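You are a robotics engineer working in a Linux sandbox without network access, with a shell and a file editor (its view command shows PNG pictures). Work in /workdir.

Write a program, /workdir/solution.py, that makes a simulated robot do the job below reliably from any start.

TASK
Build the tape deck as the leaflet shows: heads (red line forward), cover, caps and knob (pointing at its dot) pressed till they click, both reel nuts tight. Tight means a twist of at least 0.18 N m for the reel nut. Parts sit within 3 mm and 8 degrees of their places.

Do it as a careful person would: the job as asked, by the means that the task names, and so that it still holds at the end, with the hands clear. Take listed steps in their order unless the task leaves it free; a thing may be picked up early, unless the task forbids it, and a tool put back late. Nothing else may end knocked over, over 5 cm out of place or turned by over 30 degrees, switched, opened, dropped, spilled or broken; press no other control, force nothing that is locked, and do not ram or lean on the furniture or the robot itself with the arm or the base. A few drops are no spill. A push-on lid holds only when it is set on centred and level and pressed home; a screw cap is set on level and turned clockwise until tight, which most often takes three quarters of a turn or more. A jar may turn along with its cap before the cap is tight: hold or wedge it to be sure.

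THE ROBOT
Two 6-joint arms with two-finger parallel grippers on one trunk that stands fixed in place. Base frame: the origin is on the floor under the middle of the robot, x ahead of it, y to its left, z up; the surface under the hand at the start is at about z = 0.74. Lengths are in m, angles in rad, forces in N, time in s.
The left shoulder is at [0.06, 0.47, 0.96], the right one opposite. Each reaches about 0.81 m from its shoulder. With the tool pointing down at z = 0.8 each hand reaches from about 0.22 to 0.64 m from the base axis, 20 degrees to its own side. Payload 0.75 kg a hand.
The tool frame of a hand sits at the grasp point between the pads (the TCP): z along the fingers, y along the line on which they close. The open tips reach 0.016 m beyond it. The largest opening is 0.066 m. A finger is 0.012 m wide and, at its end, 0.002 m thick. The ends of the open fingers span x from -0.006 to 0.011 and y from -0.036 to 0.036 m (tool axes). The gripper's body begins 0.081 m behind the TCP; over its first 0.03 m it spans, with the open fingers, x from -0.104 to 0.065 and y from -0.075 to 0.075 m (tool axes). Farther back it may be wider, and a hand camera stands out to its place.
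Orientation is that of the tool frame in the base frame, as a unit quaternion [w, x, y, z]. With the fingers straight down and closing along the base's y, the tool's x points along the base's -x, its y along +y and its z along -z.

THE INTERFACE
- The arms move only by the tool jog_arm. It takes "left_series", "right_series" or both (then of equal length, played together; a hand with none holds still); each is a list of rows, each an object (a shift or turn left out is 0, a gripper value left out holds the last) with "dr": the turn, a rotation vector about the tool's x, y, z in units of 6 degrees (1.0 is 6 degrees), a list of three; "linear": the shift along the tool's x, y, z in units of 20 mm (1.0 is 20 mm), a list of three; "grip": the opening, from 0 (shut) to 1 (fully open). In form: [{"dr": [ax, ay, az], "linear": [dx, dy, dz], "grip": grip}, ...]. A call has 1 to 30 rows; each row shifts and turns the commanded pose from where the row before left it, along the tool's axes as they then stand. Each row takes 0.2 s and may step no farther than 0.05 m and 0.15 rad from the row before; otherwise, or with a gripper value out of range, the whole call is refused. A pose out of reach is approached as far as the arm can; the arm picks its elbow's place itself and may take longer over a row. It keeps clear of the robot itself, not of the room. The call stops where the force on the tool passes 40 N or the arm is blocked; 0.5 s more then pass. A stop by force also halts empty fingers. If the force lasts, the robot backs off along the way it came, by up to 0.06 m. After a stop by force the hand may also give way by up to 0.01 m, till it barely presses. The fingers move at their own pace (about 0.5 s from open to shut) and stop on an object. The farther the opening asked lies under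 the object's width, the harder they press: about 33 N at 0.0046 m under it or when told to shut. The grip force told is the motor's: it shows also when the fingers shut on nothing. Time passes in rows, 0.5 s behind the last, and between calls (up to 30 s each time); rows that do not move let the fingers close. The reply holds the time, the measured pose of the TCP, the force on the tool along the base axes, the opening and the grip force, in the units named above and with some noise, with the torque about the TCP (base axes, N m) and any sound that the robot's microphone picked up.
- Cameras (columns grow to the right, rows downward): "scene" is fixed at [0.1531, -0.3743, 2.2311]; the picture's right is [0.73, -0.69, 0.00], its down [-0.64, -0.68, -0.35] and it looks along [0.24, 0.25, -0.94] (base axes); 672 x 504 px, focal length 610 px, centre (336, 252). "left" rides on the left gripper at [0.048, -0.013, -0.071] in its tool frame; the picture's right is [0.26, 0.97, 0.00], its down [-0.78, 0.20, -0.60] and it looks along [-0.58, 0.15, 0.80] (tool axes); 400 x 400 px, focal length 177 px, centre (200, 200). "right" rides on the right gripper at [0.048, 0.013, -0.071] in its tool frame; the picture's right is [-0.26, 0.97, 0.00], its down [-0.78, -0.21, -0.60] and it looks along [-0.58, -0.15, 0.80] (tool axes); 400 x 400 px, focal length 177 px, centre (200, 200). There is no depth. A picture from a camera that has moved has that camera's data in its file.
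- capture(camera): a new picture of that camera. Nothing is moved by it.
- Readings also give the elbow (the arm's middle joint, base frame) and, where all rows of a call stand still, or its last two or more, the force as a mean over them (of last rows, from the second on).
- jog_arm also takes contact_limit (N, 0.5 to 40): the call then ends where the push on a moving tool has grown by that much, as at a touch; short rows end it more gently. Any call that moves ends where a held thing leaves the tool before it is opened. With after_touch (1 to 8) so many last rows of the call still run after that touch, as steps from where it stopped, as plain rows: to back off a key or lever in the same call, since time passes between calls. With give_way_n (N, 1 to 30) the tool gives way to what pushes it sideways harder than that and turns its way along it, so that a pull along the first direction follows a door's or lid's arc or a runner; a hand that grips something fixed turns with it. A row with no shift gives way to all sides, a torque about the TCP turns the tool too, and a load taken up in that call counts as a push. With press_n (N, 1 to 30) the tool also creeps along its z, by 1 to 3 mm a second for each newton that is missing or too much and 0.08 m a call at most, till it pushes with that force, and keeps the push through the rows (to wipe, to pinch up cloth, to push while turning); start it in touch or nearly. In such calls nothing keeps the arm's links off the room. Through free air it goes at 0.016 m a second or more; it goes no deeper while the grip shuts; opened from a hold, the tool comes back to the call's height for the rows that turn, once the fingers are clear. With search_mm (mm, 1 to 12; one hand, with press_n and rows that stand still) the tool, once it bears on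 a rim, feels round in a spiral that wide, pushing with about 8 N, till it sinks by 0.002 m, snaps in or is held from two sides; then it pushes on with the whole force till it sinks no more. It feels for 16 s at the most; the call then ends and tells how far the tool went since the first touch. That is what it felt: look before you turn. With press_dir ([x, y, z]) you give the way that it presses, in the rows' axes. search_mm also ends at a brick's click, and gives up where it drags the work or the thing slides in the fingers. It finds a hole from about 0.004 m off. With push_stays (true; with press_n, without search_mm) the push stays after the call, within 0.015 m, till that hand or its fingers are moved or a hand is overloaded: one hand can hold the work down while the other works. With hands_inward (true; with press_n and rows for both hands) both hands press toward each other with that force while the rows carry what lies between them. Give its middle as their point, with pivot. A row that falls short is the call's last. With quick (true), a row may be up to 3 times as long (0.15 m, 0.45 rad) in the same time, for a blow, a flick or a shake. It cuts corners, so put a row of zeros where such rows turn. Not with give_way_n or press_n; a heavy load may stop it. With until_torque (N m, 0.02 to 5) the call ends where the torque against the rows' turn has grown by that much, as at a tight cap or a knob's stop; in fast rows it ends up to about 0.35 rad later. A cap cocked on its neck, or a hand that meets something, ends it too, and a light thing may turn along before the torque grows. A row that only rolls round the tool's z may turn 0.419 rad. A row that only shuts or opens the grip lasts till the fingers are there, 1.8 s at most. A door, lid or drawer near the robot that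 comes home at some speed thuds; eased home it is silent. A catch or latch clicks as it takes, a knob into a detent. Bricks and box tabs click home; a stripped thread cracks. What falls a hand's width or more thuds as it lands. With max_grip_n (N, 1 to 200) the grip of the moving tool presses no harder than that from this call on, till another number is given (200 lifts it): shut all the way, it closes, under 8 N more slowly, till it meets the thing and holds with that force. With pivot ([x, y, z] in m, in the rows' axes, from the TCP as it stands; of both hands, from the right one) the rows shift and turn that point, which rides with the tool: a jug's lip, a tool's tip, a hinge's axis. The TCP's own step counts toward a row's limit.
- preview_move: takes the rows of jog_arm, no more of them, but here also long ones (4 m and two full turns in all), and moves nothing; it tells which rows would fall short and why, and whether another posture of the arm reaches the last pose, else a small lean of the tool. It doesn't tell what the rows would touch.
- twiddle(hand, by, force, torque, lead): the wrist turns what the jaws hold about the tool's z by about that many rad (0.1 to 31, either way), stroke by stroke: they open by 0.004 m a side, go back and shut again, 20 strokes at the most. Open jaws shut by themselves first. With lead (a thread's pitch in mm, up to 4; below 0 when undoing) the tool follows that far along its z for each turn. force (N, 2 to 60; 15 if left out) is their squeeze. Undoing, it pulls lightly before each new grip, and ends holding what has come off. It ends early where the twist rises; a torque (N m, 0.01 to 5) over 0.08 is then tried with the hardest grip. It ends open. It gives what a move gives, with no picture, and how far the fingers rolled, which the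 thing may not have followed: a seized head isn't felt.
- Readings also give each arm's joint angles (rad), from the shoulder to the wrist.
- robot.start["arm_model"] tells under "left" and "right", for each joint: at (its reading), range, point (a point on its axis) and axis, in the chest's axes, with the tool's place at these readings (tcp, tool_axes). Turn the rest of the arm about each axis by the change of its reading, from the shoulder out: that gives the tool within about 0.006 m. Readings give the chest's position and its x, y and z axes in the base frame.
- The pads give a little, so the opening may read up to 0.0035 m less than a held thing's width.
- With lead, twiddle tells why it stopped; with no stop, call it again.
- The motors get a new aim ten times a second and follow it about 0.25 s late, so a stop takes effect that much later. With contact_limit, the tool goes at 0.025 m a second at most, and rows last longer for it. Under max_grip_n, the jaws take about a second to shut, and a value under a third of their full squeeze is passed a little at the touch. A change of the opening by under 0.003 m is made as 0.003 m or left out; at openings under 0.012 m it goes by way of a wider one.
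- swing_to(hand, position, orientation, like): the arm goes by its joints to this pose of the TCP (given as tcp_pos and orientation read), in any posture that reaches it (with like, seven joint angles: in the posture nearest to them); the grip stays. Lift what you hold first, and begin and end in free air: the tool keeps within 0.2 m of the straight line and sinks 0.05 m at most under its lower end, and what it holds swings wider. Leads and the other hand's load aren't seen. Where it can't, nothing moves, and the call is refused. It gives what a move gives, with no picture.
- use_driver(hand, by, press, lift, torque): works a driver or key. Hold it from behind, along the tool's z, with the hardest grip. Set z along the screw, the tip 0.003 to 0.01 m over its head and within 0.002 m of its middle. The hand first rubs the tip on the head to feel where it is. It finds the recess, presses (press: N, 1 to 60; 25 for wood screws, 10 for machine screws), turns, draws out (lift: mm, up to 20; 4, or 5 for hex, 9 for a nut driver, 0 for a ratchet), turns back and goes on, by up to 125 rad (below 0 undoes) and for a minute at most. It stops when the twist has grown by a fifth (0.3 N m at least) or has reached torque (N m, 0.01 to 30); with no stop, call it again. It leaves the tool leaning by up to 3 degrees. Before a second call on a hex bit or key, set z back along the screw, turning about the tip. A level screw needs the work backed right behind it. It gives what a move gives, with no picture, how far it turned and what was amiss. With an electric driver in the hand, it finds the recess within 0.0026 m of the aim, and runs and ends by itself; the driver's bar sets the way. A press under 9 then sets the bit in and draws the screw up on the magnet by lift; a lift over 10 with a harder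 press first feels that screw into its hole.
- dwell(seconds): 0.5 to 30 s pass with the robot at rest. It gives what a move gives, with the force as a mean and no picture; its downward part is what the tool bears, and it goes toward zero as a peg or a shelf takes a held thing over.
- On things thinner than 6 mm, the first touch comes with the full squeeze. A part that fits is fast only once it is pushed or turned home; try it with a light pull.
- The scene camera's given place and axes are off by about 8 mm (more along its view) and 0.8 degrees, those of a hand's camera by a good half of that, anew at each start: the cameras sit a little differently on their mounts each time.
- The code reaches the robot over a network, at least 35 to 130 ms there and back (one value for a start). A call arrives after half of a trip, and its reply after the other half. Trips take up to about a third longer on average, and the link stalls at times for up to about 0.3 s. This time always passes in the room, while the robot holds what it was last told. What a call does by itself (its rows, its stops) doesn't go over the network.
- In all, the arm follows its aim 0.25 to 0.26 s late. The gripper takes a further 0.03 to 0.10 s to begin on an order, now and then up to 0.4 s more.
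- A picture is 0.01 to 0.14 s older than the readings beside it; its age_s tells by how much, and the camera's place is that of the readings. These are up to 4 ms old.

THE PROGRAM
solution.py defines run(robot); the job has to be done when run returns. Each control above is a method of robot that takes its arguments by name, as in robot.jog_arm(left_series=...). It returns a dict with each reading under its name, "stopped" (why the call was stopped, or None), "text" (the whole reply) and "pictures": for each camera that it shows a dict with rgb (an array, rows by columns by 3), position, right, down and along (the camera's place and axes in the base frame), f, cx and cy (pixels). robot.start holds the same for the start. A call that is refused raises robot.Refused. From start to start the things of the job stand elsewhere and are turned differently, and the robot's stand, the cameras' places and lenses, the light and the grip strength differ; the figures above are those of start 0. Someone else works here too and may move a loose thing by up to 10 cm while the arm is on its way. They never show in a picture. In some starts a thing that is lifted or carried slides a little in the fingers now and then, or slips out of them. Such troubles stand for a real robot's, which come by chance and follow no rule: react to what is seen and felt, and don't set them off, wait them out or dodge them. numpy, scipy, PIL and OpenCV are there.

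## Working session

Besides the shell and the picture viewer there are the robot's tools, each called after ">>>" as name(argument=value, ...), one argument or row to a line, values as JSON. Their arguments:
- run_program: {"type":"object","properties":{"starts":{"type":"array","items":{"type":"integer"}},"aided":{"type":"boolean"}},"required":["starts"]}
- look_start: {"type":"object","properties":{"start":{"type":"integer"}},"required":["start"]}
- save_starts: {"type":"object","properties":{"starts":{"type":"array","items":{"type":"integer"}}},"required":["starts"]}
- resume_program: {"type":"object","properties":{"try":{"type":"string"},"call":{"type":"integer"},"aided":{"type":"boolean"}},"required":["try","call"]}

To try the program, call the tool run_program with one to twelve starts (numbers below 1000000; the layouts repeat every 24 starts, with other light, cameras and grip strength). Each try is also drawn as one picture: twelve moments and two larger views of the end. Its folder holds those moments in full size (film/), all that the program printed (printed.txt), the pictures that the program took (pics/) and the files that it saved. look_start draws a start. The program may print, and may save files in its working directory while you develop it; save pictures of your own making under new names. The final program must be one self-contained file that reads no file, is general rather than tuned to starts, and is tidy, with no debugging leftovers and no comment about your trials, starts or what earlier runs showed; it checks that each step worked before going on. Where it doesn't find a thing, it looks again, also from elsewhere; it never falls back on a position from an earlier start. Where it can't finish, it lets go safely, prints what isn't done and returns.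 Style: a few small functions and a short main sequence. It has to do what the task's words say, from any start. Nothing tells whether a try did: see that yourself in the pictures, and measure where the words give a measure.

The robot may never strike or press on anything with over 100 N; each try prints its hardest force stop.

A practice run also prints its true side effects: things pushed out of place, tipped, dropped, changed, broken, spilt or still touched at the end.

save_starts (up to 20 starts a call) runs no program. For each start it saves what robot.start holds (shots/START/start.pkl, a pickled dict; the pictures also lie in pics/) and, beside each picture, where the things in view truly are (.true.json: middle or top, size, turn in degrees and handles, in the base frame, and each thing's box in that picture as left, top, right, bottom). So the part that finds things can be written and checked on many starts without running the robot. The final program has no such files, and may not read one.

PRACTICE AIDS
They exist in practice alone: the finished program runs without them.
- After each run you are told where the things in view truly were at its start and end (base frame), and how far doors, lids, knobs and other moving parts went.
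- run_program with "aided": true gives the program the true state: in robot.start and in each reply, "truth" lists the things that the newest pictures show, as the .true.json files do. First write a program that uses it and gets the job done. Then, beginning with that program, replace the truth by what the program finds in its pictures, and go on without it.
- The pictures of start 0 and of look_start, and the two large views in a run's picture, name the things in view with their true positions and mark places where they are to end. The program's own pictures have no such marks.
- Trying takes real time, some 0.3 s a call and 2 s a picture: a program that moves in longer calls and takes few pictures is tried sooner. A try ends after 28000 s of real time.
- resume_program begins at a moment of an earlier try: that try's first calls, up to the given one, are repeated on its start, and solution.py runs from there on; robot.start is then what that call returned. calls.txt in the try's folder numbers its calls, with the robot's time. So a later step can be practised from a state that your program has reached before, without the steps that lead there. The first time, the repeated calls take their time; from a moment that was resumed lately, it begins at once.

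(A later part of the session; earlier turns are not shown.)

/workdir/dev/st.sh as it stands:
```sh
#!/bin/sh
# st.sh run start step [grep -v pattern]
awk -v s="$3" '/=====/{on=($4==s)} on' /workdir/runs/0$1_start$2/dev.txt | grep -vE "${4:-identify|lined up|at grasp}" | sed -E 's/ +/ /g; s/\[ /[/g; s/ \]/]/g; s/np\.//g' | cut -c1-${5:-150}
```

>>> run_program(
  starts=[144,145,146,147,148,149,150,151,152,153,154,155],
)

```text
start 144: the program ran to its end; ended at 2477 s after 1199 calls; force stops 0; side effects: none; picture: runs/044_start144/film.png
truly, at the start (base frame, m): reel table middle [0.741, 0.374, 0.748], turned -113.0 degrees; full reel middle [0.616, 0.223, 0.782], turned -111.0 degrees; reel table middle [0.706, -0.46, 0.748], turned 24.0 degrees; empty reel middle [0.657, -0.338, 0.782], turned -74.0 degrees; roller spacer middle [0.42, 0.411, 0.745], turned 127.0 degrees; guide roller middle [0.515, -0.505, 0.747], turned 16.0 degrees; roller spacer middle [0.323, 0.211, 0.745], turned 29.0 degrees; guide roller middle [0.621, -0.542, 0.747], turned 34.0 degrees; roller spacer middle [0.354, -0.005, 0.745], turned -122.0 degrees; pinch roller middle [0.335, -0.172, 0.747], turned 154.0 degrees; reel nut middle [0.34, -0.444, 0.749], turned 143.0 degrees; reel nut middle [0.455, -0.489, 0.749], turned -178.0 degrees; roller cap middle [0.362, -0.257, 0.746], turned -94.0 degrees; roller cap middle [0.431, -0.342, 0.758], turned 74.0 degrees; roller cap middle [0.336, -0.38, 0.746], turned -114.0 degrees; erase head middle [0.523, 0.152, 0.75], turned -35.0 degrees
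truly, at the end (base frame, m): full reel middle [0.583, 0.03, 0.837], turned -21.0 degrees; reel table middle [0.583, -0.13, 0.823], turned -6.0 degrees; empty reel middle [0.583, -0.13, 0.837], turned -10.0 degrees; roller spacer middle [0.433, -0.144, 0.82], turned -153.0 degrees; guide roller middle [0.485, 0.088, 0.832], turned 31.0 degrees; guide roller middle [0.485, -0.188, 0.832], turned 16.0 degrees; roller spacer middle [0.485, 0.088, 0.82], turned -129.0 degrees; pinch roller middle [0.433, -0.144, 0.832], turned 159.0 degrees; reel nut middle [0.583, 0.03, 0.852], turned -29.0 degrees; reel nut middle [0.583, -0.13, 0.852], turned 101.0 degrees; roller cap middle [0.485, 0.088, 0.847], turned -122.0 degrees; roller cap middle [0.485, -0.188, 0.847], turned 158.0 degrees; roller cap middle [0.433, -0.144, 0.847], turned -79.0 degrees; record head middle [0.457, -0.039, 0.832], turned -90.0 degrees; play head middle [0.457, -0.075, 0.831], turned -90.0 degrees; head cover middle [0.457, -0.038, 0.833], turned -90.0 degrees

start 145: the program ran to its end; ended at 2405 s after 1179 calls; force stops 0; side effects: none; picture: runs/044_start145/film.png
truly, at the start (base frame, m): reel table middle [0.514, 0.316, 0.748], turned 149.0 degrees; full reel middle [0.651, 0.084, 0.782], turned -100.0 degrees; reel table middle [0.631, -0.672, 0.748], turned 99.0 degrees; empty reel middle [0.633, -0.528, 0.782], turned -44.0 degrees; roller spacer middle [0.548, 0.148, 0.745], turned 111.0 degrees; guide roller middle [0.322, -0.56, 0.747], turned -18.0 degrees; roller spacer middle [0.326, 0.082, 0.745], turned -132.0 degrees; guide roller middle [0.32, -0.363, 0.747], turned -38.0 degrees; roller spacer middle [0.505, -0.008, 0.745], turned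 -149.0 degrees; pinch roller middle [0.566, -0.414, 0.747], turned -79.0 degrees; reel nut middle [0.396, -0.633, 0.755], turned -119.0 degrees; reel nut middle [0.501, -0.657, 0.754], turned 176.0 degrees; roller cap middle [0.413, -0.432, 0.758], turned 32.0 degrees; roller cap middle [0.349, -0.43, 0.746], turned -135.0 degrees; roller cap middle [0.369, -0.511, 0.746], turned 91.0 degrees; erase head middle [0.495, 0.052, 0.758], turned -90.0 degrees
truly, at the end (base frame, m): reel table middle [0.583, -0.12, 0.823], turned -94.0 degrees; full reel middle [0.583, -0.12, 0.837], turned -88.0 degrees; reel table middle [0.584, -0.28, 0.823], turned 37.0 degrees; empty reel middle [0.583, -0.28, 0.837], turned -59.0 degrees; guide roller middle [0.486, -0.338, 0.832], turned 129.0 degrees; guide roller middle [0.485, -0.062, 0.832], turned -52.0 degrees; roller spacer middle [0.485, -0.062, 0.82], turned -139.0 degrees; pinch roller middle [0.433, -0.294, 0.832], turned 44.0 degrees; reel nut middle [0.583, -0.28, 0.852], turned -88.0 degrees; reel nut middle [0.583, -0.12, 0.852], turned -79.0 degrees; roller cap middle [0.485, -0.062, 0.847], turned -130.0 degrees; roller cap middle [0.485, -0.338, 0.847], turned 64.0 degrees; roller cap middle [0.433, -0.294, 0.847], turned -142.0 degrees; head cover middle [0.457, -0.188, 0.833], turned -90.0 degrees; speed knob middle [0.422, -0.075, 0.825], turned -90.0 degrees

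start 146: the program ran to its end; ended at 3886 s after 2005 calls; force stops 1, the hardest at 40 N; side effects: none; picture: runs/044_start146/film.png
truly, at the start (base frame, m): reel table middle [0.745, 0.431, 0.748], turned -26.0 degrees; full reel middle [0.753, 0.284, 0.782], turned -99.0 degrees; reel table middle [0.689, -0.449, 0.748], turned -106.0 degrees; empty reel middle [0.716, -0.311, 0.782], turned -60.0 degrees; roller spacer middle [0.5, 0.305, 0.757], turned 159.0 degrees; guide roller middle [0.377, -0.03, 0.747], turned 54.0 degrees; roller spacer middle [0.381, 0.196, 0.747], turned 173.0 degrees; guide roller middle [0.701, -0.208, 0.747], turned -115.0 degrees; roller spacer middle [0.601, 0.458, 0.745], turned -34.0 degrees; pinch roller middle [0.645, -0.516, 0.747], turned 138.0 degrees; reel nut middle [0.472, -0.455, 0.749], turned -113.0 degrees; reel nut middle [0.532, -0.504, 0.749], turned -162.0 degrees; roller cap middle [0.387, -0.289, 0.746], turned 178.0 degrees; roller cap middle [0.488, -0.285, 0.758], turned -171.0 degrees; roller cap middle [0.481, -0.319, 0.758], turned -165.0 degrees; erase head middle [0.465, 0.23, 0.758], turned -96.0 degrees
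truly, at the end (base frame, m): full reel middle [0.633, 0.08, 0.837], turned -75.0 degrees; reel table middle [0.633, -0.08, 0.823], turned -18.0 degrees; empty reel middle [0.633, -0.08, 0.837], turned -110.0 degrees; guide roller middle [0.535, 0.138, 0.832], turned 39.0 degrees; guide roller middle [0.798, -0.211, 0.747], turned -109.0 degrees; pinch roller middle [0.483, -0.094, 0.832], turned 143.0 degrees; reel nut middle [0.633, 0.08, 0.852], turned 11.0 degrees; reel nut middle [0.633, -0.08, 0.852], turned -102.0 degrees; roller cap middle [0.483, -0.094, 0.847], turned -124.0 degrees; roller cap middle [0.535, 0.138, 0.847], turned -23.0 degrees; roller cap middle [0.535, -0.138, 0.847], turned 29.0 degrees; head cover middle [0.507, 0.012, 0.833], turned -90.0 degrees; speed knob middle [0.472, 0.125, 0.825], turned -90.0 degrees
FAILED 9 dev time limit

start 147: the program ran to its end; ended at 3159 s after 1636 calls; force stops 0; side effects: none; picture: runs/044_start147/film.png
truly, at the start (base frame, m): reel table middle [0.673, 0.21, 0.748], turned 75.0 degrees; full reel middle [0.515, 0.185, 0.782], turned -115.0 degrees; reel table middle [0.617, -0.497, 0.748], turned 166.0 degrees; empty reel middle [0.501, -0.393, 0.782], turned -50.0 degrees; roller spacer middle [0.249, -0.044, 0.745], turned 59.0 degrees; guide roller middle [0.598, -0.195, 0.747], turned -178.0 degrees; roller spacer middle [0.577, 0.33, 0.745], turned 148.0 degrees; guide roller middle [0.265, -0.489, 0.747], turned -5.0 degrees; roller spacer middle [0.267, 0.21, 0.745], turned -16.0 degrees; reel nut middle [0.233, -0.438, 0.749], turned -175.0 degrees; reel nut middle [0.345, -0.559, 0.749], turned -151.0 degrees; roller cap middle [0.246, -0.295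, 0.746], turned 178.0 degrees; roller cap middle [0.306, -0.368, 0.758], turned -115.0 degrees; roller cap middle [0.234, -0.373, 0.746], turned 1.0 degrees; erase head middle [0.439, 0.191, 0.75], turned 33.0 degrees; record head middle [0.378, 0.266, 0.758], turned -88.0 degrees
truly, at the end (base frame, m): reel table middle [0.474, -0.021, 0.823], turned 22.0 degrees; full reel middle [0.474, -0.02, 0.837], turned -121.0 degrees; reel table middle [0.473, -0.181, 0.823], turned 137.0 degrees; empty reel middle [0.473, -0.181, 0.837], turned 29.0 degrees; roller spacer middle [0.376, 0.037, 0.82], turned -67.0 degrees; guide roller middle [0.377, 0.037, 0.832], turned -146.0 degrees; guide roller middle [0.375, -0.238, 0.832], turned 23.0 degrees; pinch roller middle [0.323, -0.194, 0.832], turned 170.0 degrees; reel nut middle [0.474, -0.021, 0.852], turned -125.0 degrees; reel nut middle [0.473, -0.181, 0.852], turned 114.0 degrees; roller cap middle [0.377, 0.038, 0.847], turned 50.0 degrees; roller cap middle [0.375, -0.238, 0.847], turned -154.0 degrees; roller cap middle [0.323, -0.194, 0.847], turned 35.0 degrees; head cover middle [0.348, -0.088, 0.833], turned -91.0 degrees; speed knob middle [0.314, 0.025, 0.825], turned -92.0 degrees

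start 148: the program ran to its end; ended at 2288 s after 1133 calls; force stops 0; side effects: none; picture: runs/044_start148/film.png
truly, at the start (base frame, m): reel table middle [0.622, 0.184, 0.748], turned -143.0 degrees; full reel middle [0.53, 0.129, 0.782], turned -113.0 degrees; reel table middle [0.615, -0.349, 0.748], turned 82.0 degrees; empty reel middle [0.476, -0.465, 0.782], turned -97.0 degrees; roller spacer middle [0.539, 0.284, 0.745], turned -37.0 degrees; guide roller middle [0.224, -0.55, 0.747], turned 122.0 degrees; roller spacer middle [0.248, -0.138, 0.745], turned 33.0 degrees; guide roller middle [0.598, -0.205, 0.747], turned 92.0 degrees; roller spacer middle [0.26, 0.049, 0.745], turned -66.0 degrees; pinch roller middle [0.611, -0.426, 0.747], turned -22.0 degrees; reel nut middle [0.303, -0.616, 0.749], turned 105.0 degrees; reel nut middle [0.476, -0.607, 0.749], turned -31.0 degrees; roller cap middle [0.276, -0.39, 0.758], turned -42.0 degrees; roller cap middle [0.282, -0.438, 0.758], turned -134.0 degrees; roller cap middle [0.318, -0.477, 0.758], turned -14.0 degrees; erase head middle [0.419, 0.045, 0.75], turned -98.0 degrees
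truly, at the end (base frame, m): reel table middle [0.483, -0.07, 0.823], turned -141.0 degrees; full reel middle [0.483, -0.07, 0.837], turned -100.0 degrees; reel table middle [0.483, -0.23, 0.823], turned -51.0 degrees; empty reel middle [0.483, -0.23, 0.837], turned 153.0 degrees; guide roller middle [0.385, -0.289, 0.832], turned 139.0 degrees; guide roller middle [0.385, -0.012, 0.832], turned 126.0 degrees; roller spacer middle [0.385, -0.012, 0.82], turned -37.0 degrees; pinch roller middle [0.333, -0.244, 0.832], turned -115.0 degrees; reel nut middle [0.483, -0.23, 0.852], turned -48.0 degrees; reel nut middle [0.483, -0.07, 0.852], turned -122.0 degrees; roller cap middle [0.385, -0.012, 0.847], turned 75.0 degrees; roller cap middle [0.385, -0.288, 0.847], turned 135.0 degrees; roller cap middle [0.333, -0.244, 0.847], turned 65.0 degrees; head cover middle [0.357, -0.138, 0.833], turned -90.0 degrees; speed knob middle [0.322, -0.025, 0.825], turned -90.0 degrees

start 149: the program ran to its end; ended at 2672 s after 1329 calls; force stops 0; side effects: none; picture: runs/044_start149/film.png
truly, at the start (base frame, m): reel table middle [0.638, 0.33, 0.748], turned -172.0 degrees; full reel middle [0.554, 0.141, 0.782], turned -95.0 degrees; reel table middle [0.252, -0.605, 0.748], turned -113.0 degrees; empty reel middle [0.521, -0.441, 0.782], turned -83.0 degrees; roller spacer middle [0.512, 0.317, 0.745], turned 93.0 degrees; guide roller middle [0.446, -0.449, 0.753], turned 98.0 degrees; roller spacer middle [0.237, -0.171, 0.745], turned -53.0 degrees; guide roller middle [0.237, -0.42, 0.747], turned 5.0 degrees; roller spacer middle [0.502, 0.246, 0.745], turned -72.0 degrees; pinch roller middle [0.347, -0.408, 0.759], turned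 82.0 degrees; reel nut middle [0.395, -0.53, 0.761], turned 81.0 degrees; reel nut middle [0.471, -0.545, 0.749], turned -60.0 degrees; roller cap middle [0.272, -0.355, 0.746], turned 50.0 degrees; roller cap middle [0.344, -0.455, 0.758], turned -83.0 degrees; roller cap middle [0.24, -0.524, 0.746], turned -177.0 degrees; erase head middle [0.441, 0.073, 0.75], turned 171.0 degrees
truly, at the end (base frame, m): reel table middle [0.483, -0.07, 0.823], turned -174.0 degrees; full reel middle [0.483, -0.07, 0.837], turned -96.0 degrees; reel table middle [0.483, -0.23, 0.823], turned 76.0 degrees; empty reel middle [0.483, -0.23, 0.837], turned -142.0 degrees; guide roller middle [0.385, -0.288, 0.832], turned 36.0 degrees; roller spacer middle [0.385, -0.012, 0.82], turned 47.0 degrees; guide roller middle [0.385, -0.012, 0.832], turned -121.0 degrees; pinch roller middle [0.333, -0.244, 0.832], turned -125.0 degrees; reel nut middle [0.483, -0.07, 0.852], turned -179.0 degrees; reel nut middle [0.483, -0.23, 0.852], turned 69.0 degrees; roller cap middle [0.385, -0.012, 0.847], turned -39.0 degrees; roller cap middle [0.385, -0.288, 0.847], turned 40.0 degrees; roller cap middle [0.333, -0.244, 0.847], turned -165.0 degrees; head cover middle [0.357, -0.138, 0.833], turned -90.0 degrees; speed knob middle [0.322, -0.025, 0.825], turned -94.0 degrees

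start 150: the program ran to its end; ended at 2277 s after 1106 calls; force stops 0; side effects: none; picture: runs/044_start150/film.png
truly, at the start (base frame, m): reel table middle [0.586, 0.264, 0.748], turned -108.0 degrees; full reel middle [0.525, 0.122, 0.782], turned -98.0 degrees; reel table middle [0.61, -0.538, 0.748], turned 72.0 degrees; empty reel middle [0.601, -0.42, 0.782], turned -91.0 degrees; roller spacer middle [0.612, 0.155, 0.745], turned -79.0 degrees; guide roller middle [0.291, -0.633, 0.747], turned -21.0 degrees; roller spacer middle [0.239, -0.011, 0.745], turned -28.0 degrees; guide roller middle [0.436, -0.648, 0.747], turned 40.0 degrees; roller spacer middle [0.251, 0.128, 0.745], turned 159.0 degrees; pinch roller middle [0.493, -0.521, 0.747], turned -166.0 degrees; reel nut middle [0.366, -0.527, 0.761], turned -9.0 degrees; reel nut middle [0.432, -0.569, 0.749], turned 49.0 degrees; roller cap middle [0.349, -0.372, 0.758], turned 173.0 degrees; roller cap middle [0.257, -0.43, 0.746], turned -161.0 degrees; roller cap middle [0.253, -0.37, 0.746], turned -6.0 degrees; erase head middle [0.446, 0.075, 0.75], turned 180.0 degrees
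truly, at the end (base frame, m): reel table middle [0.483, -0.07, 0.823], turned -89.0 degrees; full reel middle [0.483, -0.07, 0.837], turned -102.0 degrees; reel table middle [0.483, -0.23, 0.823], turned -116.0 degrees; empty reel middle [0.483, -0.23, 0.837], turned 153.0 degrees; guide roller middle [0.385, -0.012, 0.832], turned -135.0 degrees; roller spacer middle [0.385, -0.012, 0.82], turned 130.0 degrees; guide roller middle [0.385, -0.288, 0.832], turned 71.0 degrees; pinch roller middle [0.333, -0.244, 0.832], turned -172.0 degrees; reel nut middle [0.483, -0.07, 0.852], turned 71.0 degrees; reel nut middle [0.483, -0.23, 0.852], turned -82.0 degrees; roller cap middle [0.385, -0.012, 0.847], turned 45.0 degrees; roller cap middle [0.333, -0.244, 0.847], turned 161.0 degrees; roller cap middle [0.385, -0.288, 0.847], turned 52.0 degrees; head cover middle [0.357, -0.138, 0.833], turned -90.0 degrees; speed knob middle [0.322, -0.025, 0.825], turned -93.0 degrees

start 151: the program ran to its end; ended at 2299 s after 1089 calls; force stops 0; side effects: none; picture: runs/044_start151/film.png
truly, at the start (base frame, m): reel table middle [0.521, 0.375, 0.748], turned 163.0 degrees; full reel middle [0.551, 0.236, 0.782], turned -112.0 degrees; reel table middle [0.657, -0.482, 0.748], turned -163.0 degrees; empty reel middle [0.559, -0.35, 0.782], turned -92.0 degrees; roller spacer middle [0.278, -0.028, 0.745], turned 59.0 degrees; guide roller middle [0.311, -0.407, 0.747], turned -58.0 degrees; roller spacer middle [0.304, 0.313, 0.745], turned 141.0 degrees; guide roller middle [0.306, -0.24, 0.747], turned 63.0 degrees; roller spacer middle [0.643, 0.187, 0.745], turned -86.0 degrees; pinch roller middle [0.507, -0.46, 0.747], turned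 -141.0 degrees; reel nut middle [0.386, -0.497, 0.749], turned -55.0 degrees; reel nut middle [0.428, -0.442, 0.761], turned -93.0 degrees; roller cap middle [0.35, -0.265, 0.758], turned 168.0 degrees; roller cap middle [0.266, -0.301, 0.746], turned -1.0 degrees; roller cap middle [0.401, -0.381, 0.758], turned 149.0 degrees; erase head middle [0.483, 0.236, 0.75], turned -99.0 degrees
truly, at the end (base frame, m): full reel middle [0.533, 0.03, 0.837], turned -92.0 degrees; reel table middle [0.533, -0.13, 0.823], turned -170.0 degrees; empty reel middle [0.533, -0.13, 0.837], turned -166.0 degrees; guide roller middle [0.435, -0.188, 0.832], turned -36.0 degrees; guide roller middle [0.435, 0.088, 0.832], turned 48.0 degrees; pinch roller middle [0.383, -0.144, 0.832], turned 79.0 degrees; reel nut middle [0.533, -0.13, 0.852], turned -42.0 degrees; reel nut middle [0.533, 0.03, 0.852], turned 40.0 degrees; roller cap middle [0.435, 0.088, 0.847], turned -127.0 degrees; roller cap middle [0.383, -0.144, 0.847], turned -155.0 degrees; roller cap middle [0.435, -0.188, 0.847], turned -20.0 degrees; head cover middle [0.407, -0.038, 0.833], turned -90.0 degrees; speed knob middle [0.372, 0.075, 0.825], turned -92.0 degrees

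start 152: the program ran to its end; ended at 2390 s after 1171 calls; force stops 0; side effects: none; picture: runs/044_start152/film.png
truly, at the start (base frame, m): reel table middle [0.488, 0.407, 0.748], turned -163.0 degrees; full reel middle [0.525, 0.158, 0.782], turned -146.0 degrees; reel table middle [0.532, -0.592, 0.748], turned -121.0 degrees; empty reel middle [0.565, -0.421, 0.782], turned -64.0 degrees; roller spacer middle [0.3, -0.007, 0.745], turned -30.0 degrees; guide roller middle [0.301, -0.18, 0.747], turned -79.0 degrees; roller spacer middle [0.516, 0.321, 0.745], turned -78.0 degrees; guide roller middle [0.662, -0.245, 0.747], turned -173.0 degrees; roller spacer middle [0.321, 0.407, 0.745], turned 2.0 degrees; pinch roller middle [0.42, -0.62, 0.747], turned 132.0 degrees; reel nut middle [0.295, -0.537, 0.749], turned 108.0 degrees; reel nut middle [0.421, -0.552, 0.761], turned -65.0 degrees; roller cap middle [0.291, -0.346, 0.746], turned 150.0 degrees; roller cap middle [0.293, -0.447, 0.746], turned -23.0 degrees; roller cap middle [0.386, -0.498, 0.758], turned -81.0 degrees; erase head middle [0.378, 0.085, 0.758], turned -94.0 degrees
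truly, at the end (base frame, m): reel table middle [0.533, -0.07, 0.823], turned -116.0 degrees; full reel middle [0.533, -0.07, 0.837], turned 151.0 degrees; reel table middle [0.533, -0.23, 0.823], turned 145.0 degrees; empty reel middle [0.534, -0.23, 0.837], turned 5.0 degrees; roller spacer middle [0.435, -0.012, 0.82], turned -46.0 degrees; guide roller middle [0.435, -0.012, 0.832], turned -90.0 degrees; guide roller middle [0.435, -0.288, 0.832], turned -173.0 degrees; roller spacer middle [0.384, -0.244, 0.82], turned 160.0 degrees; pinch roller middle [0.383, -0.244, 0.832], turned 133.0 degrees; reel nut middle [0.533, -0.23, 0.852], turned -75.0 degrees; reel nut middle [0.533, -0.07, 0.852], turned 58.0 degrees; roller cap middle [0.435, -0.012, 0.847], turned -43.0 degrees; roller cap middle [0.383, -0.244, 0.847], turned -24.0 degrees; roller cap middle [0.435, -0.288, 0.847], turned 27.0 degrees; erase head middle [0.407, -0.101, 0.831], turned -91.0 degrees; head cover middle [0.407, -0.138, 0.833], turned -90.0 degrees

start 153: the program ran to its end; ended at 2320 s after 1167 calls; force stops 0; side effects: none; picture: runs/044_start153/film.png
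truly, at the start (base frame, m): reel table middle [0.573, 0.247, 0.748], turned -98.0 degrees; full reel middle [0.655, 0.125, 0.782], turned -108.0 degrees; reel table middle [0.627, -0.592, 0.748], turned 5.0 degrees; empty reel middle [0.594, -0.435, 0.782], turned -99.0 degrees; roller spacer middle [0.447, 0.217, 0.745], turned -102.0 degrees; guide roller middle [0.454, -0.4, 0.759], turned 46.0 degrees; roller spacer middle [0.297, 0.287, 0.745], turned 177.0 degrees; guide roller middle [0.391, -0.634, 0.747], turned 172.0 degrees; roller spacer middle [0.475, 0.071, 0.745], turned 140.0 degrees; pinch roller middle [0.538, -0.537, 0.747], turned -171.0 degrees; reel nut middle [0.368, -0.584, 0.749], turned -120.0 degrees; reel nut middle [0.473, -0.534, 0.749], turned 141.0 degrees; roller cap middle [0.301, -0.363, 0.746], turned -101.0 degrees; roller cap middle [0.371, -0.434, 0.758], turned -92.0 degrees; roller cap middle [0.302, -0.41, 0.746], turned 31.0 degrees; erase head middle [0.528, 0.108, 0.75], turned -179.0 degrees
truly, at the end (base frame, m): reel table middle [0.533, -0.07, 0.823], turned -68.0 degrees; full reel middle [0.533, -0.07, 0.837], turned -90.0 degrees; reel table middle [0.533, -0.23, 0.823], turned -1.0 degrees; empty reel middle [0.533, -0.23, 0.837], turned -89.0 degrees; guide roller middle [0.436, -0.012, 0.832], turned 142.0 degrees; guide roller middle [0.435, -0.288, 0.832], turned 55.0 degrees; roller spacer middle [0.435, -0.012, 0.82], turned 157.0 degrees; pinch roller middle [0.383, -0.244, 0.832], turned 82.0 degrees; reel nut middle [0.533, -0.23, 0.852], turned -86.0 degrees; reel nut middle [0.533, -0.07, 0.852], turned -67.0 degrees; roller cap middle [0.435, -0.012, 0.847], turned -63.0 degrees; roller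 cap middle [0.435, -0.288, 0.847], turned -104.0 degrees; roller cap middle [0.383, -0.244, 0.847], turned 164.0 degrees; head cover middle [0.407, -0.138, 0.833], turned -90.0 degrees; speed knob middle [0.372, -0.025, 0.825], turned -92.0 degrees

start 154: the program ran to its end; ended at 2282 s after 1104 calls; force stops 0; side effects: none; picture: runs/044_start154/film.png
truly, at the start (base frame, m): reel table middle [0.666, 0.228, 0.748], turned 34.0 degrees; full reel middle [0.632, 0.11, 0.782], turned -93.0 degrees; reel table middle [0.645, -0.528, 0.748], turned 108.0 degrees; empty reel middle [0.547, -0.434, 0.782], turned -74.0 degrees; roller spacer middle [0.587, 0.257, 0.745], turned -104.0 degrees; guide roller middle [0.48, -0.567, 0.747], turned 128.0 degrees; roller spacer middle [0.296, 0.138, 0.745], turned 76.0 degrees; guide roller middle [0.623, -0.364, 0.747], turned 122.0 degrees; roller spacer middle [0.296, 0.015, 0.745], turned 84.0 degrees; pinch roller middle [0.352, -0.59, 0.747], turned -78.0 degrees; reel nut middle [0.285, -0.567, 0.749], turned 178.0 degrees; reel nut middle [0.425, -0.628, 0.749], turned -168.0 degrees; roller cap middle [0.282, -0.227, 0.746], turned -13.0 degrees; roller cap middle [0.345, -0.422, 0.758], turned -112.0 degrees; roller cap middle [0.304, -0.407, 0.746], turned 25.0 degrees; erase head middle [0.505, 0.068, 0.75], turned 108.0 degrees
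truly, at the end (base frame, m): reel table middle [0.533, -0.07, 0.823], turned 29.0 degrees; full reel middle [0.533, -0.07, 0.837], turned -82.0 degrees; reel table middle [0.533, -0.23, 0.823], turned 85.0 degrees; empty reel middle [0.533, -0.23, 0.837], turned -98.0 degrees; guide roller middle [0.436, -0.288, 0.832], turned 137.0 degrees; guide roller middle [0.435, -0.012, 0.832], turned 98.0 degrees; roller spacer middle [0.435, -0.012, 0.82], turned 95.0 degrees; pinch roller middle [0.384, -0.244, 0.832], turned 36.0 degrees; reel nut middle [0.533, -0.07, 0.852], turned -82.0 degrees; reel nut middle [0.533, -0.23, 0.852], turned 48.0 degrees; roller cap middle [0.435, -0.012, 0.847], turned 89.0 degrees; roller cap middle [0.435, -0.288, 0.847], turned 169.0 degrees; roller cap middle [0.383, -0.244, 0.847], turned -88.0 degrees; head cover middle [0.407, -0.138, 0.833], turned -90.0 degrees; speed knob middle [0.372, -0.025, 0.825], turned -91.0 degrees

start 155: the program ran to its end; ended at 2730 s after 1366 calls; force stops 0; side effects: none; picture: runs/044_start155/film.png
truly, at the start (base frame, m): reel table middle [0.628, 0.335, 0.748], turned 29.0 degrees; full reel middle [0.626, 0.08, 0.782], turned -111.0 degrees; reel table middle [0.659, -0.709, 0.748], turned 23.0 degrees; empty reel middle [0.619, -0.486, 0.782], turned -64.0 degrees; roller spacer middle [0.569, 0.188, 0.745], turned 166.0 degrees; guide roller middle [0.694, -0.564, 0.747], turned 33.0 degrees; roller spacer middle [0.47, 0.273, 0.745], turned 152.0 degrees; guide roller middle [0.686, -0.439, 0.747], turned 101.0 degrees; roller spacer middle [0.327, -0.022, 0.745], turned 153.0 degrees; pinch roller middle [0.539, -0.607, 0.755], turned 29.0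 degrees; reel nut middle [0.363, -0.619, 0.749], turned -152.0 degrees; reel nut middle [0.441, -0.684, 0.749], turned -81.0 degrees; roller cap middle [0.338, -0.349, 0.746], turned 44.0 degrees; roller cap middle [0.427, -0.487, 0.758], turned 71.0 degrees; roller cap middle [0.363, -0.493, 0.746], turned 20.0 degrees; erase head middle [0.549, 0.006, 0.75], turned -134.0 degrees
truly, at the end (base frame, m): reel table middle [0.583, -0.12, 0.823], turned 69.0 degrees; full reel middle [0.583, -0.12, 0.837], turned -94.0 degrees; reel table middle [0.583, -0.28, 0.823], turned -33.0 degrees; empty reel middle [0.583, -0.28, 0.837], turned -54.0 degrees; guide roller middle [0.485, -0.338, 0.832], turned -18.0 degrees; guide roller middle [0.485, -0.062, 0.832], turned 10.0 degrees; roller spacer middle [0.485, -0.063, 0.82], turned -176.0 degrees; pinch roller middle [0.433, -0.294, 0.832], turned 24.0 degrees; reel nut middle [0.583, -0.12, 0.852], turned 75.0 degrees; reel nut middle [0.583, -0.28, 0.852], turned 49.0 degrees; roller cap middle [0.485, -0.062, 0.847], turned -11.0 degrees; roller cap middle [0.485, -0.338, 0.847], turned -134.0 degrees; roller cap middle [0.433, -0.294, 0.847], turned 132.0 degrees; head cover middle [0.457, -0.188, 0.833], turned -90.0 degrees; speed knob middle [0.422, -0.075, 0.825], turned -91.0 degrees
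```

```bash
cd /workdir && python3 dev/sum.py 44 | cut -c1-200 | head -90; dev/st.sh 44 146 9 | cut -c1-190 | head -120
```

```text
144  5:121s seek m 
145  17:106s m !the fingers did not close on i m 
146  4:91s m push | 6:357s seek seek seek m m | 9:1102s seek !there is no way to get at it !there is no way to get at it !there is no way to get at it seek seek m !the fingers did not close on i m !it
147  0:235s m !it is no longer where it was seek m slid m | 1:249s m !it does not go in m | 2:168s m slid m push | 5:93s m slid | 8:292s m | 17:184s m !it has slipped out of the fing seek m !the finge
148  0:128s m slid m | 3:152s m !it has slipped out of the fing m slid push | 11:120s m !it has slipped out of the fing seek m 
149  1:143s m m slid | 2:244s m !it has slipped out of the fing seek m m | 4:99s m push | 9:174s seek m | 15:58s m slid | 18:388s m !it has slipped out of the fing m t 
150 
151 
152  2:177s seek m slid m | 4:144s m push | 6:130s m slid m | 11:87s m slid 
153  4:115s m slid push 
154  2:162s m m push | 9:83s seek m | 14:74s m slid 
155  4:243s m slid m m slid push | 8:140s drag drag m | 10:197s seek seek m 
 601 1224 ===== 9 guide roller
 610 1247 inspected guide roller [124.67 -207.75 -67.5] -> guide roller [128.31 -201.06 -61.2] up [0. 1. 0.] score -0.14
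 616 1254 seek guide roller 3 [221 -211 -67] 1.24 [67 -77 13] 0.29 [120 -147 14] 0.26
 622 1263 inspected guide roller [221.51 -211.78 -67.5] -> guide roller [221.58 -212.37 -67.5] up [0. 0. 1.] score 1.18
 628 1272 inspected guide roller [221.58 -212.37 -67.5] -> guide roller [221.69 -212.4 -67.5] up [0. 0. 1.] score 1.16
 628 1272 PRINT Trouble with the guide roller: there is no way to get at it.
 628 1272 TROUBLE there is no way to get at it
 632 1283 deck 1.00 [-0.02 -0.13 -0. 0. 0. -0.54]
 639 1297 inspected guide roller [221.69 -212.4 -67.5] -> guide roller [221.77 -212.2 -67.5] up [0. 0. 1.] score 1.20
 639 1297 PRINT Trouble with the guide roller: there is no way to get at it.
 639 1297 TROUBLE there is no way to get at it
 643 1307 deck 1.00 [0.06 0.31 -0. 0. 0. -0.58]
 650 1320 inspected guide roller [221.77 -212.2 -67.5] -> guide roller [221.73 -212.27 -67.5] up [0. 0. 1.] score 1.18
 650 1320 PRINT Trouble with the guide roller: there is no way to get at it.
 650 1320 TROUBLE there is no way to get at it
 654 1331 deck 1.00 [-0.04 -0.17 -0. 0. 0. -1.27]
 673 1369 seek guide roller 8 [219 -210 -67] 1.06 [137 154 13] 0.58 [126 -164 13] 0.49 [182 257 -15] 0.33 [57 -152 13] 0.32 [56 156 13] 0.25
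 679 1380 inspected guide roller [137.57 154.9 13.36] -> guide roller [122.34 149.17 4.1] up [0.07 0.82 0.57] score 0.37
 688 1400 inspected guide roller [126.51 -164.11 13.36] -> guide roller [116.24 -150.22 7.] up [0. 0. 1.] score 0.17
 695 1416 inspected guide roller [182.25 257.08 -15.37] -> guide roller [164.5 265.37 -67.5] up [0. 0. 1.] score 0.11
 703 1433 inspected guide roller [57.22 -152.88 13.3] -> guide roller [51.76 -149.92 7.] up [0. 0. 1.] score 0.06
 741 1502 seek guide roller 18 [223 -212 -67] 1.53 [-127 131 13] 0.63 [288 331 -61] 0.48 [-136 96 13] 0.44 [-41 94 14] 0.39 [-116 172 -61] 0.32
 748 1521 inspected guide roller [-127.52 131.17 13.36] -> guide roller [-127.51 145.56 10.41] up [0.15 0.99 -0.06] score 0.51
 754 1532 inspected guide roller [-127.51 145.56 10.41] -> guide roller [-128.09 146.76 9.42] up [-0.55 0.83 0.06] score 0.54
 754 1532 move left tool z [0.9 -0.02 -0.43] x [0.43 -0.01 0.9] way [0. 0. 1.] cost 7.2
 756 1536 hover guide roller score 0.50 moved [0.83 1.45 0.]
 761 1542 gripped 0.0 of 26.6 miss in tool [0.78 1.77 -0.12 -3.77 -1.8 -4.36]
 763 1545 PRINT Trouble with the guide roller: the fingers did not close on it properly.
 763 1545 TROUBLE the fingers did not close on it properly
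 767 1550 deck 1.00 [0.15 -0.05 0. -0. -0. 0.11]
 773 1560 inspected guide roller [-127.26 148.22 9.42] -> guide roller [-127.31 147. 11.2] up [-0.34 0.94 -0.09] score 0.50
 773 1560 move left tool z [0.82 -0.01 -0.57] x [-0.57 0. -0.82] way [0. 0. 1.] cost 8.0
 775 1566 hover guide roller score 0.25 moved [0.83 -0.96 0.]
 775 1566 PRINT Trouble with the guide roller: it is no longer where it was.
 775 1566 TROUBLE it is no longer where it was
 777 1570 deck 1.00 [-0.01 0.25 -0. 0. 0. -0.82]
 783 1583 inspected guide roller [-127.31 147. 11.2] -> guide roller [-127.79 147.21 10.16] up [-0.31 0.95 -0.07] score 0.50
 783 1583 move left tool z [0.19 -0. -0.98] x [0.98 -0.02 0.19] way [0. 0. 1.] cost 8.4
 785 1586 hover guide roller score 0.42 moved [3.38 0.03 0.]
 790 1593 gripped 0.0 of 26.6 miss in tool [-1.35 -0.36 1.13 3.28 -3.19 -5.37]
 792 1595 PRINT Trouble with the guide roller: the fingers did not close on it properly.
 792 1595 TROUBLE the fingers did not close on it properly
 796 1599 deck 1.00 [0.13 -0.4 -0. 0. 0. -0.23]
 802 1610 inspected guide roller [-124.41 147.24 10.16] -> guide roller [-127.23 142.59 12.02] up [-0.49 0.86 0.13] score 0.44
 808 1621 seek guide roller 3 [-128 5 13] 0.55 [-22 -124 11] 0.52 [152 -60 13] 0.50 [-128 26 13] 0.36 [-96 9 14] 0.36 [111 293 -11] 0.35
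 814 1634 inspected guide roller [-128.4 5. 13.3] -> guide roller [-124.23 6.42 9.95] up [-0.03 0.94 0.33] score 0.31
 822 1651 inspected guide roller [-22.8 -124.89 11.13] -> guide roller [-26.73 -121.22 7.] up [0. 0. 1.] score 0.07
 828 1658 inspected guide roller [152.96 -60.09 13.36] -> guide roller [154.85 -52.71 -63.97] up [-0.28 0.87 -0.4] score 0.37
 835 1676 inspected guide roller [-128.36 26.5 13.3] -> guide roller [-125.6 18.64 7.93] up [0.25 0.94 -0.23] score 0.34
 855 1717 seek guide roller 8 [218 -210 -67] 0.99 [50 163 14] 0.55 [147 304 -15] 0.45 [49 -152 13] 0.44 [177 314 -15] 0.39 [214 295 -61] 0.38
 861 1729 inspected guide roller [50.81 163.85 14.91] -> guide roller [44.34 155.23 13.3] up [0. 1. 0.] score 0.14
 867 1738 inspected guide roller [147.53 304.83 -15.37] -> guide roller [130.63 310.69 -48.08] up [0.04 0.9 0.44] score 0.34
 874 1756 inspected guide roller [49.42 -152.11 13.3] -> guide roller [47.13 -148.98 7.] up [0. 0. 1.] score 0.06
 881 1772 inspected guide roller [177.76 314.5 -15.37] -> guide roller [158.09 330.77 -25.75] up [0.4 0.08 0.91] score 0.34
 918 1835 seek guide roller 18 [223 -212 -67] 1.55 [300 312 -61] 0.52 [-137 97 13] 0.44 [-47 95 14] 0.43 [-120 0 11] 0.35 [236 245 -59] 0.31
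 925 1852 inspected guide roller [300.56 312.41 -61.14] -> guide roller [282.81 322.59 -61.2] up [0. 1. 0.] score -0.15
 931 1864 inspected guide roller [-137.2 97.85 13.36] -> guide roller [-127.96 100.89 13.3] up [0. 1. 0.] score 0.38
 937 1875 inspected guide roller [-47.57 95.4 14.91] -> guide roller [-56.2 93.06 7.] up [0. 0. 1.] score 0.03
 943 1884 inspected guide roller [236.06 245.27 -59.59] -> guide roller [237.1 250.17 -61.2] up [0. 1. 0.] score 0.14
 980 1947 seek guide roller 18 [223 -212 -67] 1.05 [-116 147 11] 0.52 [243 271 -61] 0.44 [67 -517 -67] 0.36 [-104 -8 13] 0.34 [-138 -30 14] 0.33
 987 1965 inspected guide roller [-116.31 147.87 11.13] -> guide roller [-128.17 147.02 2.47] up [-0.08 0.99 0.14] score 0.49
 993 1973 inspected guide roller [243.49 271.68 -61.14] -> guide roller [225.27 278.55 -26.17] up [-0.56 0.27 0.78] score 0.42
1000 1993 inspected guide roller [67.35 -517.77 -67.5] -> pinch roller [67.14 -516.37 -67.5] up [0. 0. 1.] score 1.44
1008 2018 inspected guide roller [-104.71 -8.37 13.36] -> guide roller [-125.09 -13.58 9.37] up [0.68 0.7 -0.23] score 0.37
1048 2084 seek guide roller 18 [223 -212 -67] 0.80 [-113 -57 14] 0.75 [-15 143 14] 0.47 [-92 -144 14] 0.45 [-126 -17 13] 0.41 [71 -94 11] 0.38
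1055 2101 inspected guide roller [-113.97 -57.85 14.91] -> guide roller [-125.96 -54.6 11.96] up [-0.26 0.96 -0.13] score 0.41
1062 2116 inspected guide roller [-15.97 143.91 14.91] -> guide roller [-28.3 147.03 0.21] up [0.57 -0.14 0.81] score 0.34
1069 2130 inspected guide roller [-92.1 -144.67 14.91] -> guide roller [-89.02 -149.1 7.] up [0. 0. 1.] score 0.08
1075 2141 inspected guide roller [-126.78 -17.18 13.3] -> guide roller [-127.07 -14.84 11.29] up [0.58 0.81 0.05] score 0.43
1093 2176 seek guide roller 8 [217 -211 -67] 0.89 [57 163 14] 0.51 [130 -160 13] 0.46 [256 -238 -61] 0.38 [181 253 -15] 0.38 [129 156 14] 0.29
1099 2188 inspected guide roller [57.63 163.43 14.91] -> guide roller [61.54 155.12 13.3] up [0. 1. 0.] score 0.13
1107 2207 inspected guide roller [130.5 -160.91 13.36] -> guide roller [122.65 -148.7 3.41] up [-0.05 0.81 0.58] score 0.41
1113 2215 inspected guide roller [256.08 -238.8 -61.14] -> guide roller [272.89 -228.64 -60.27] up [-0.23 0.89 -0.4] score 0.38
1120 2231 inspected guide roller [181.99 253.42 -15.37] -> guide roller [157.77 269.59 -64.] up [-0.15 0.99 -0.03] score 0.27
1157 2291 seek guide roller 18 [219 -210 -67] 0.74 [298 315 -61] 0.53 [-46 95 14] 0.45 [-135 96 13] 0.43 [118 -4 14] 0.32 [136 324 -13] 0.31
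1164 2308 inspected guide roller [298.58 315.05 -61.14] -> guide roller [290.21 315.17 -61.2] up [0. 1. 0.] score -0.19
1170 2320 inspected guide roller [-46.19 95.83 14.91] -> guide roller [-55.9 96.32 7.] up [0. 0. 1.] score 0.03
1171 2326 FAILED dev time limit
```

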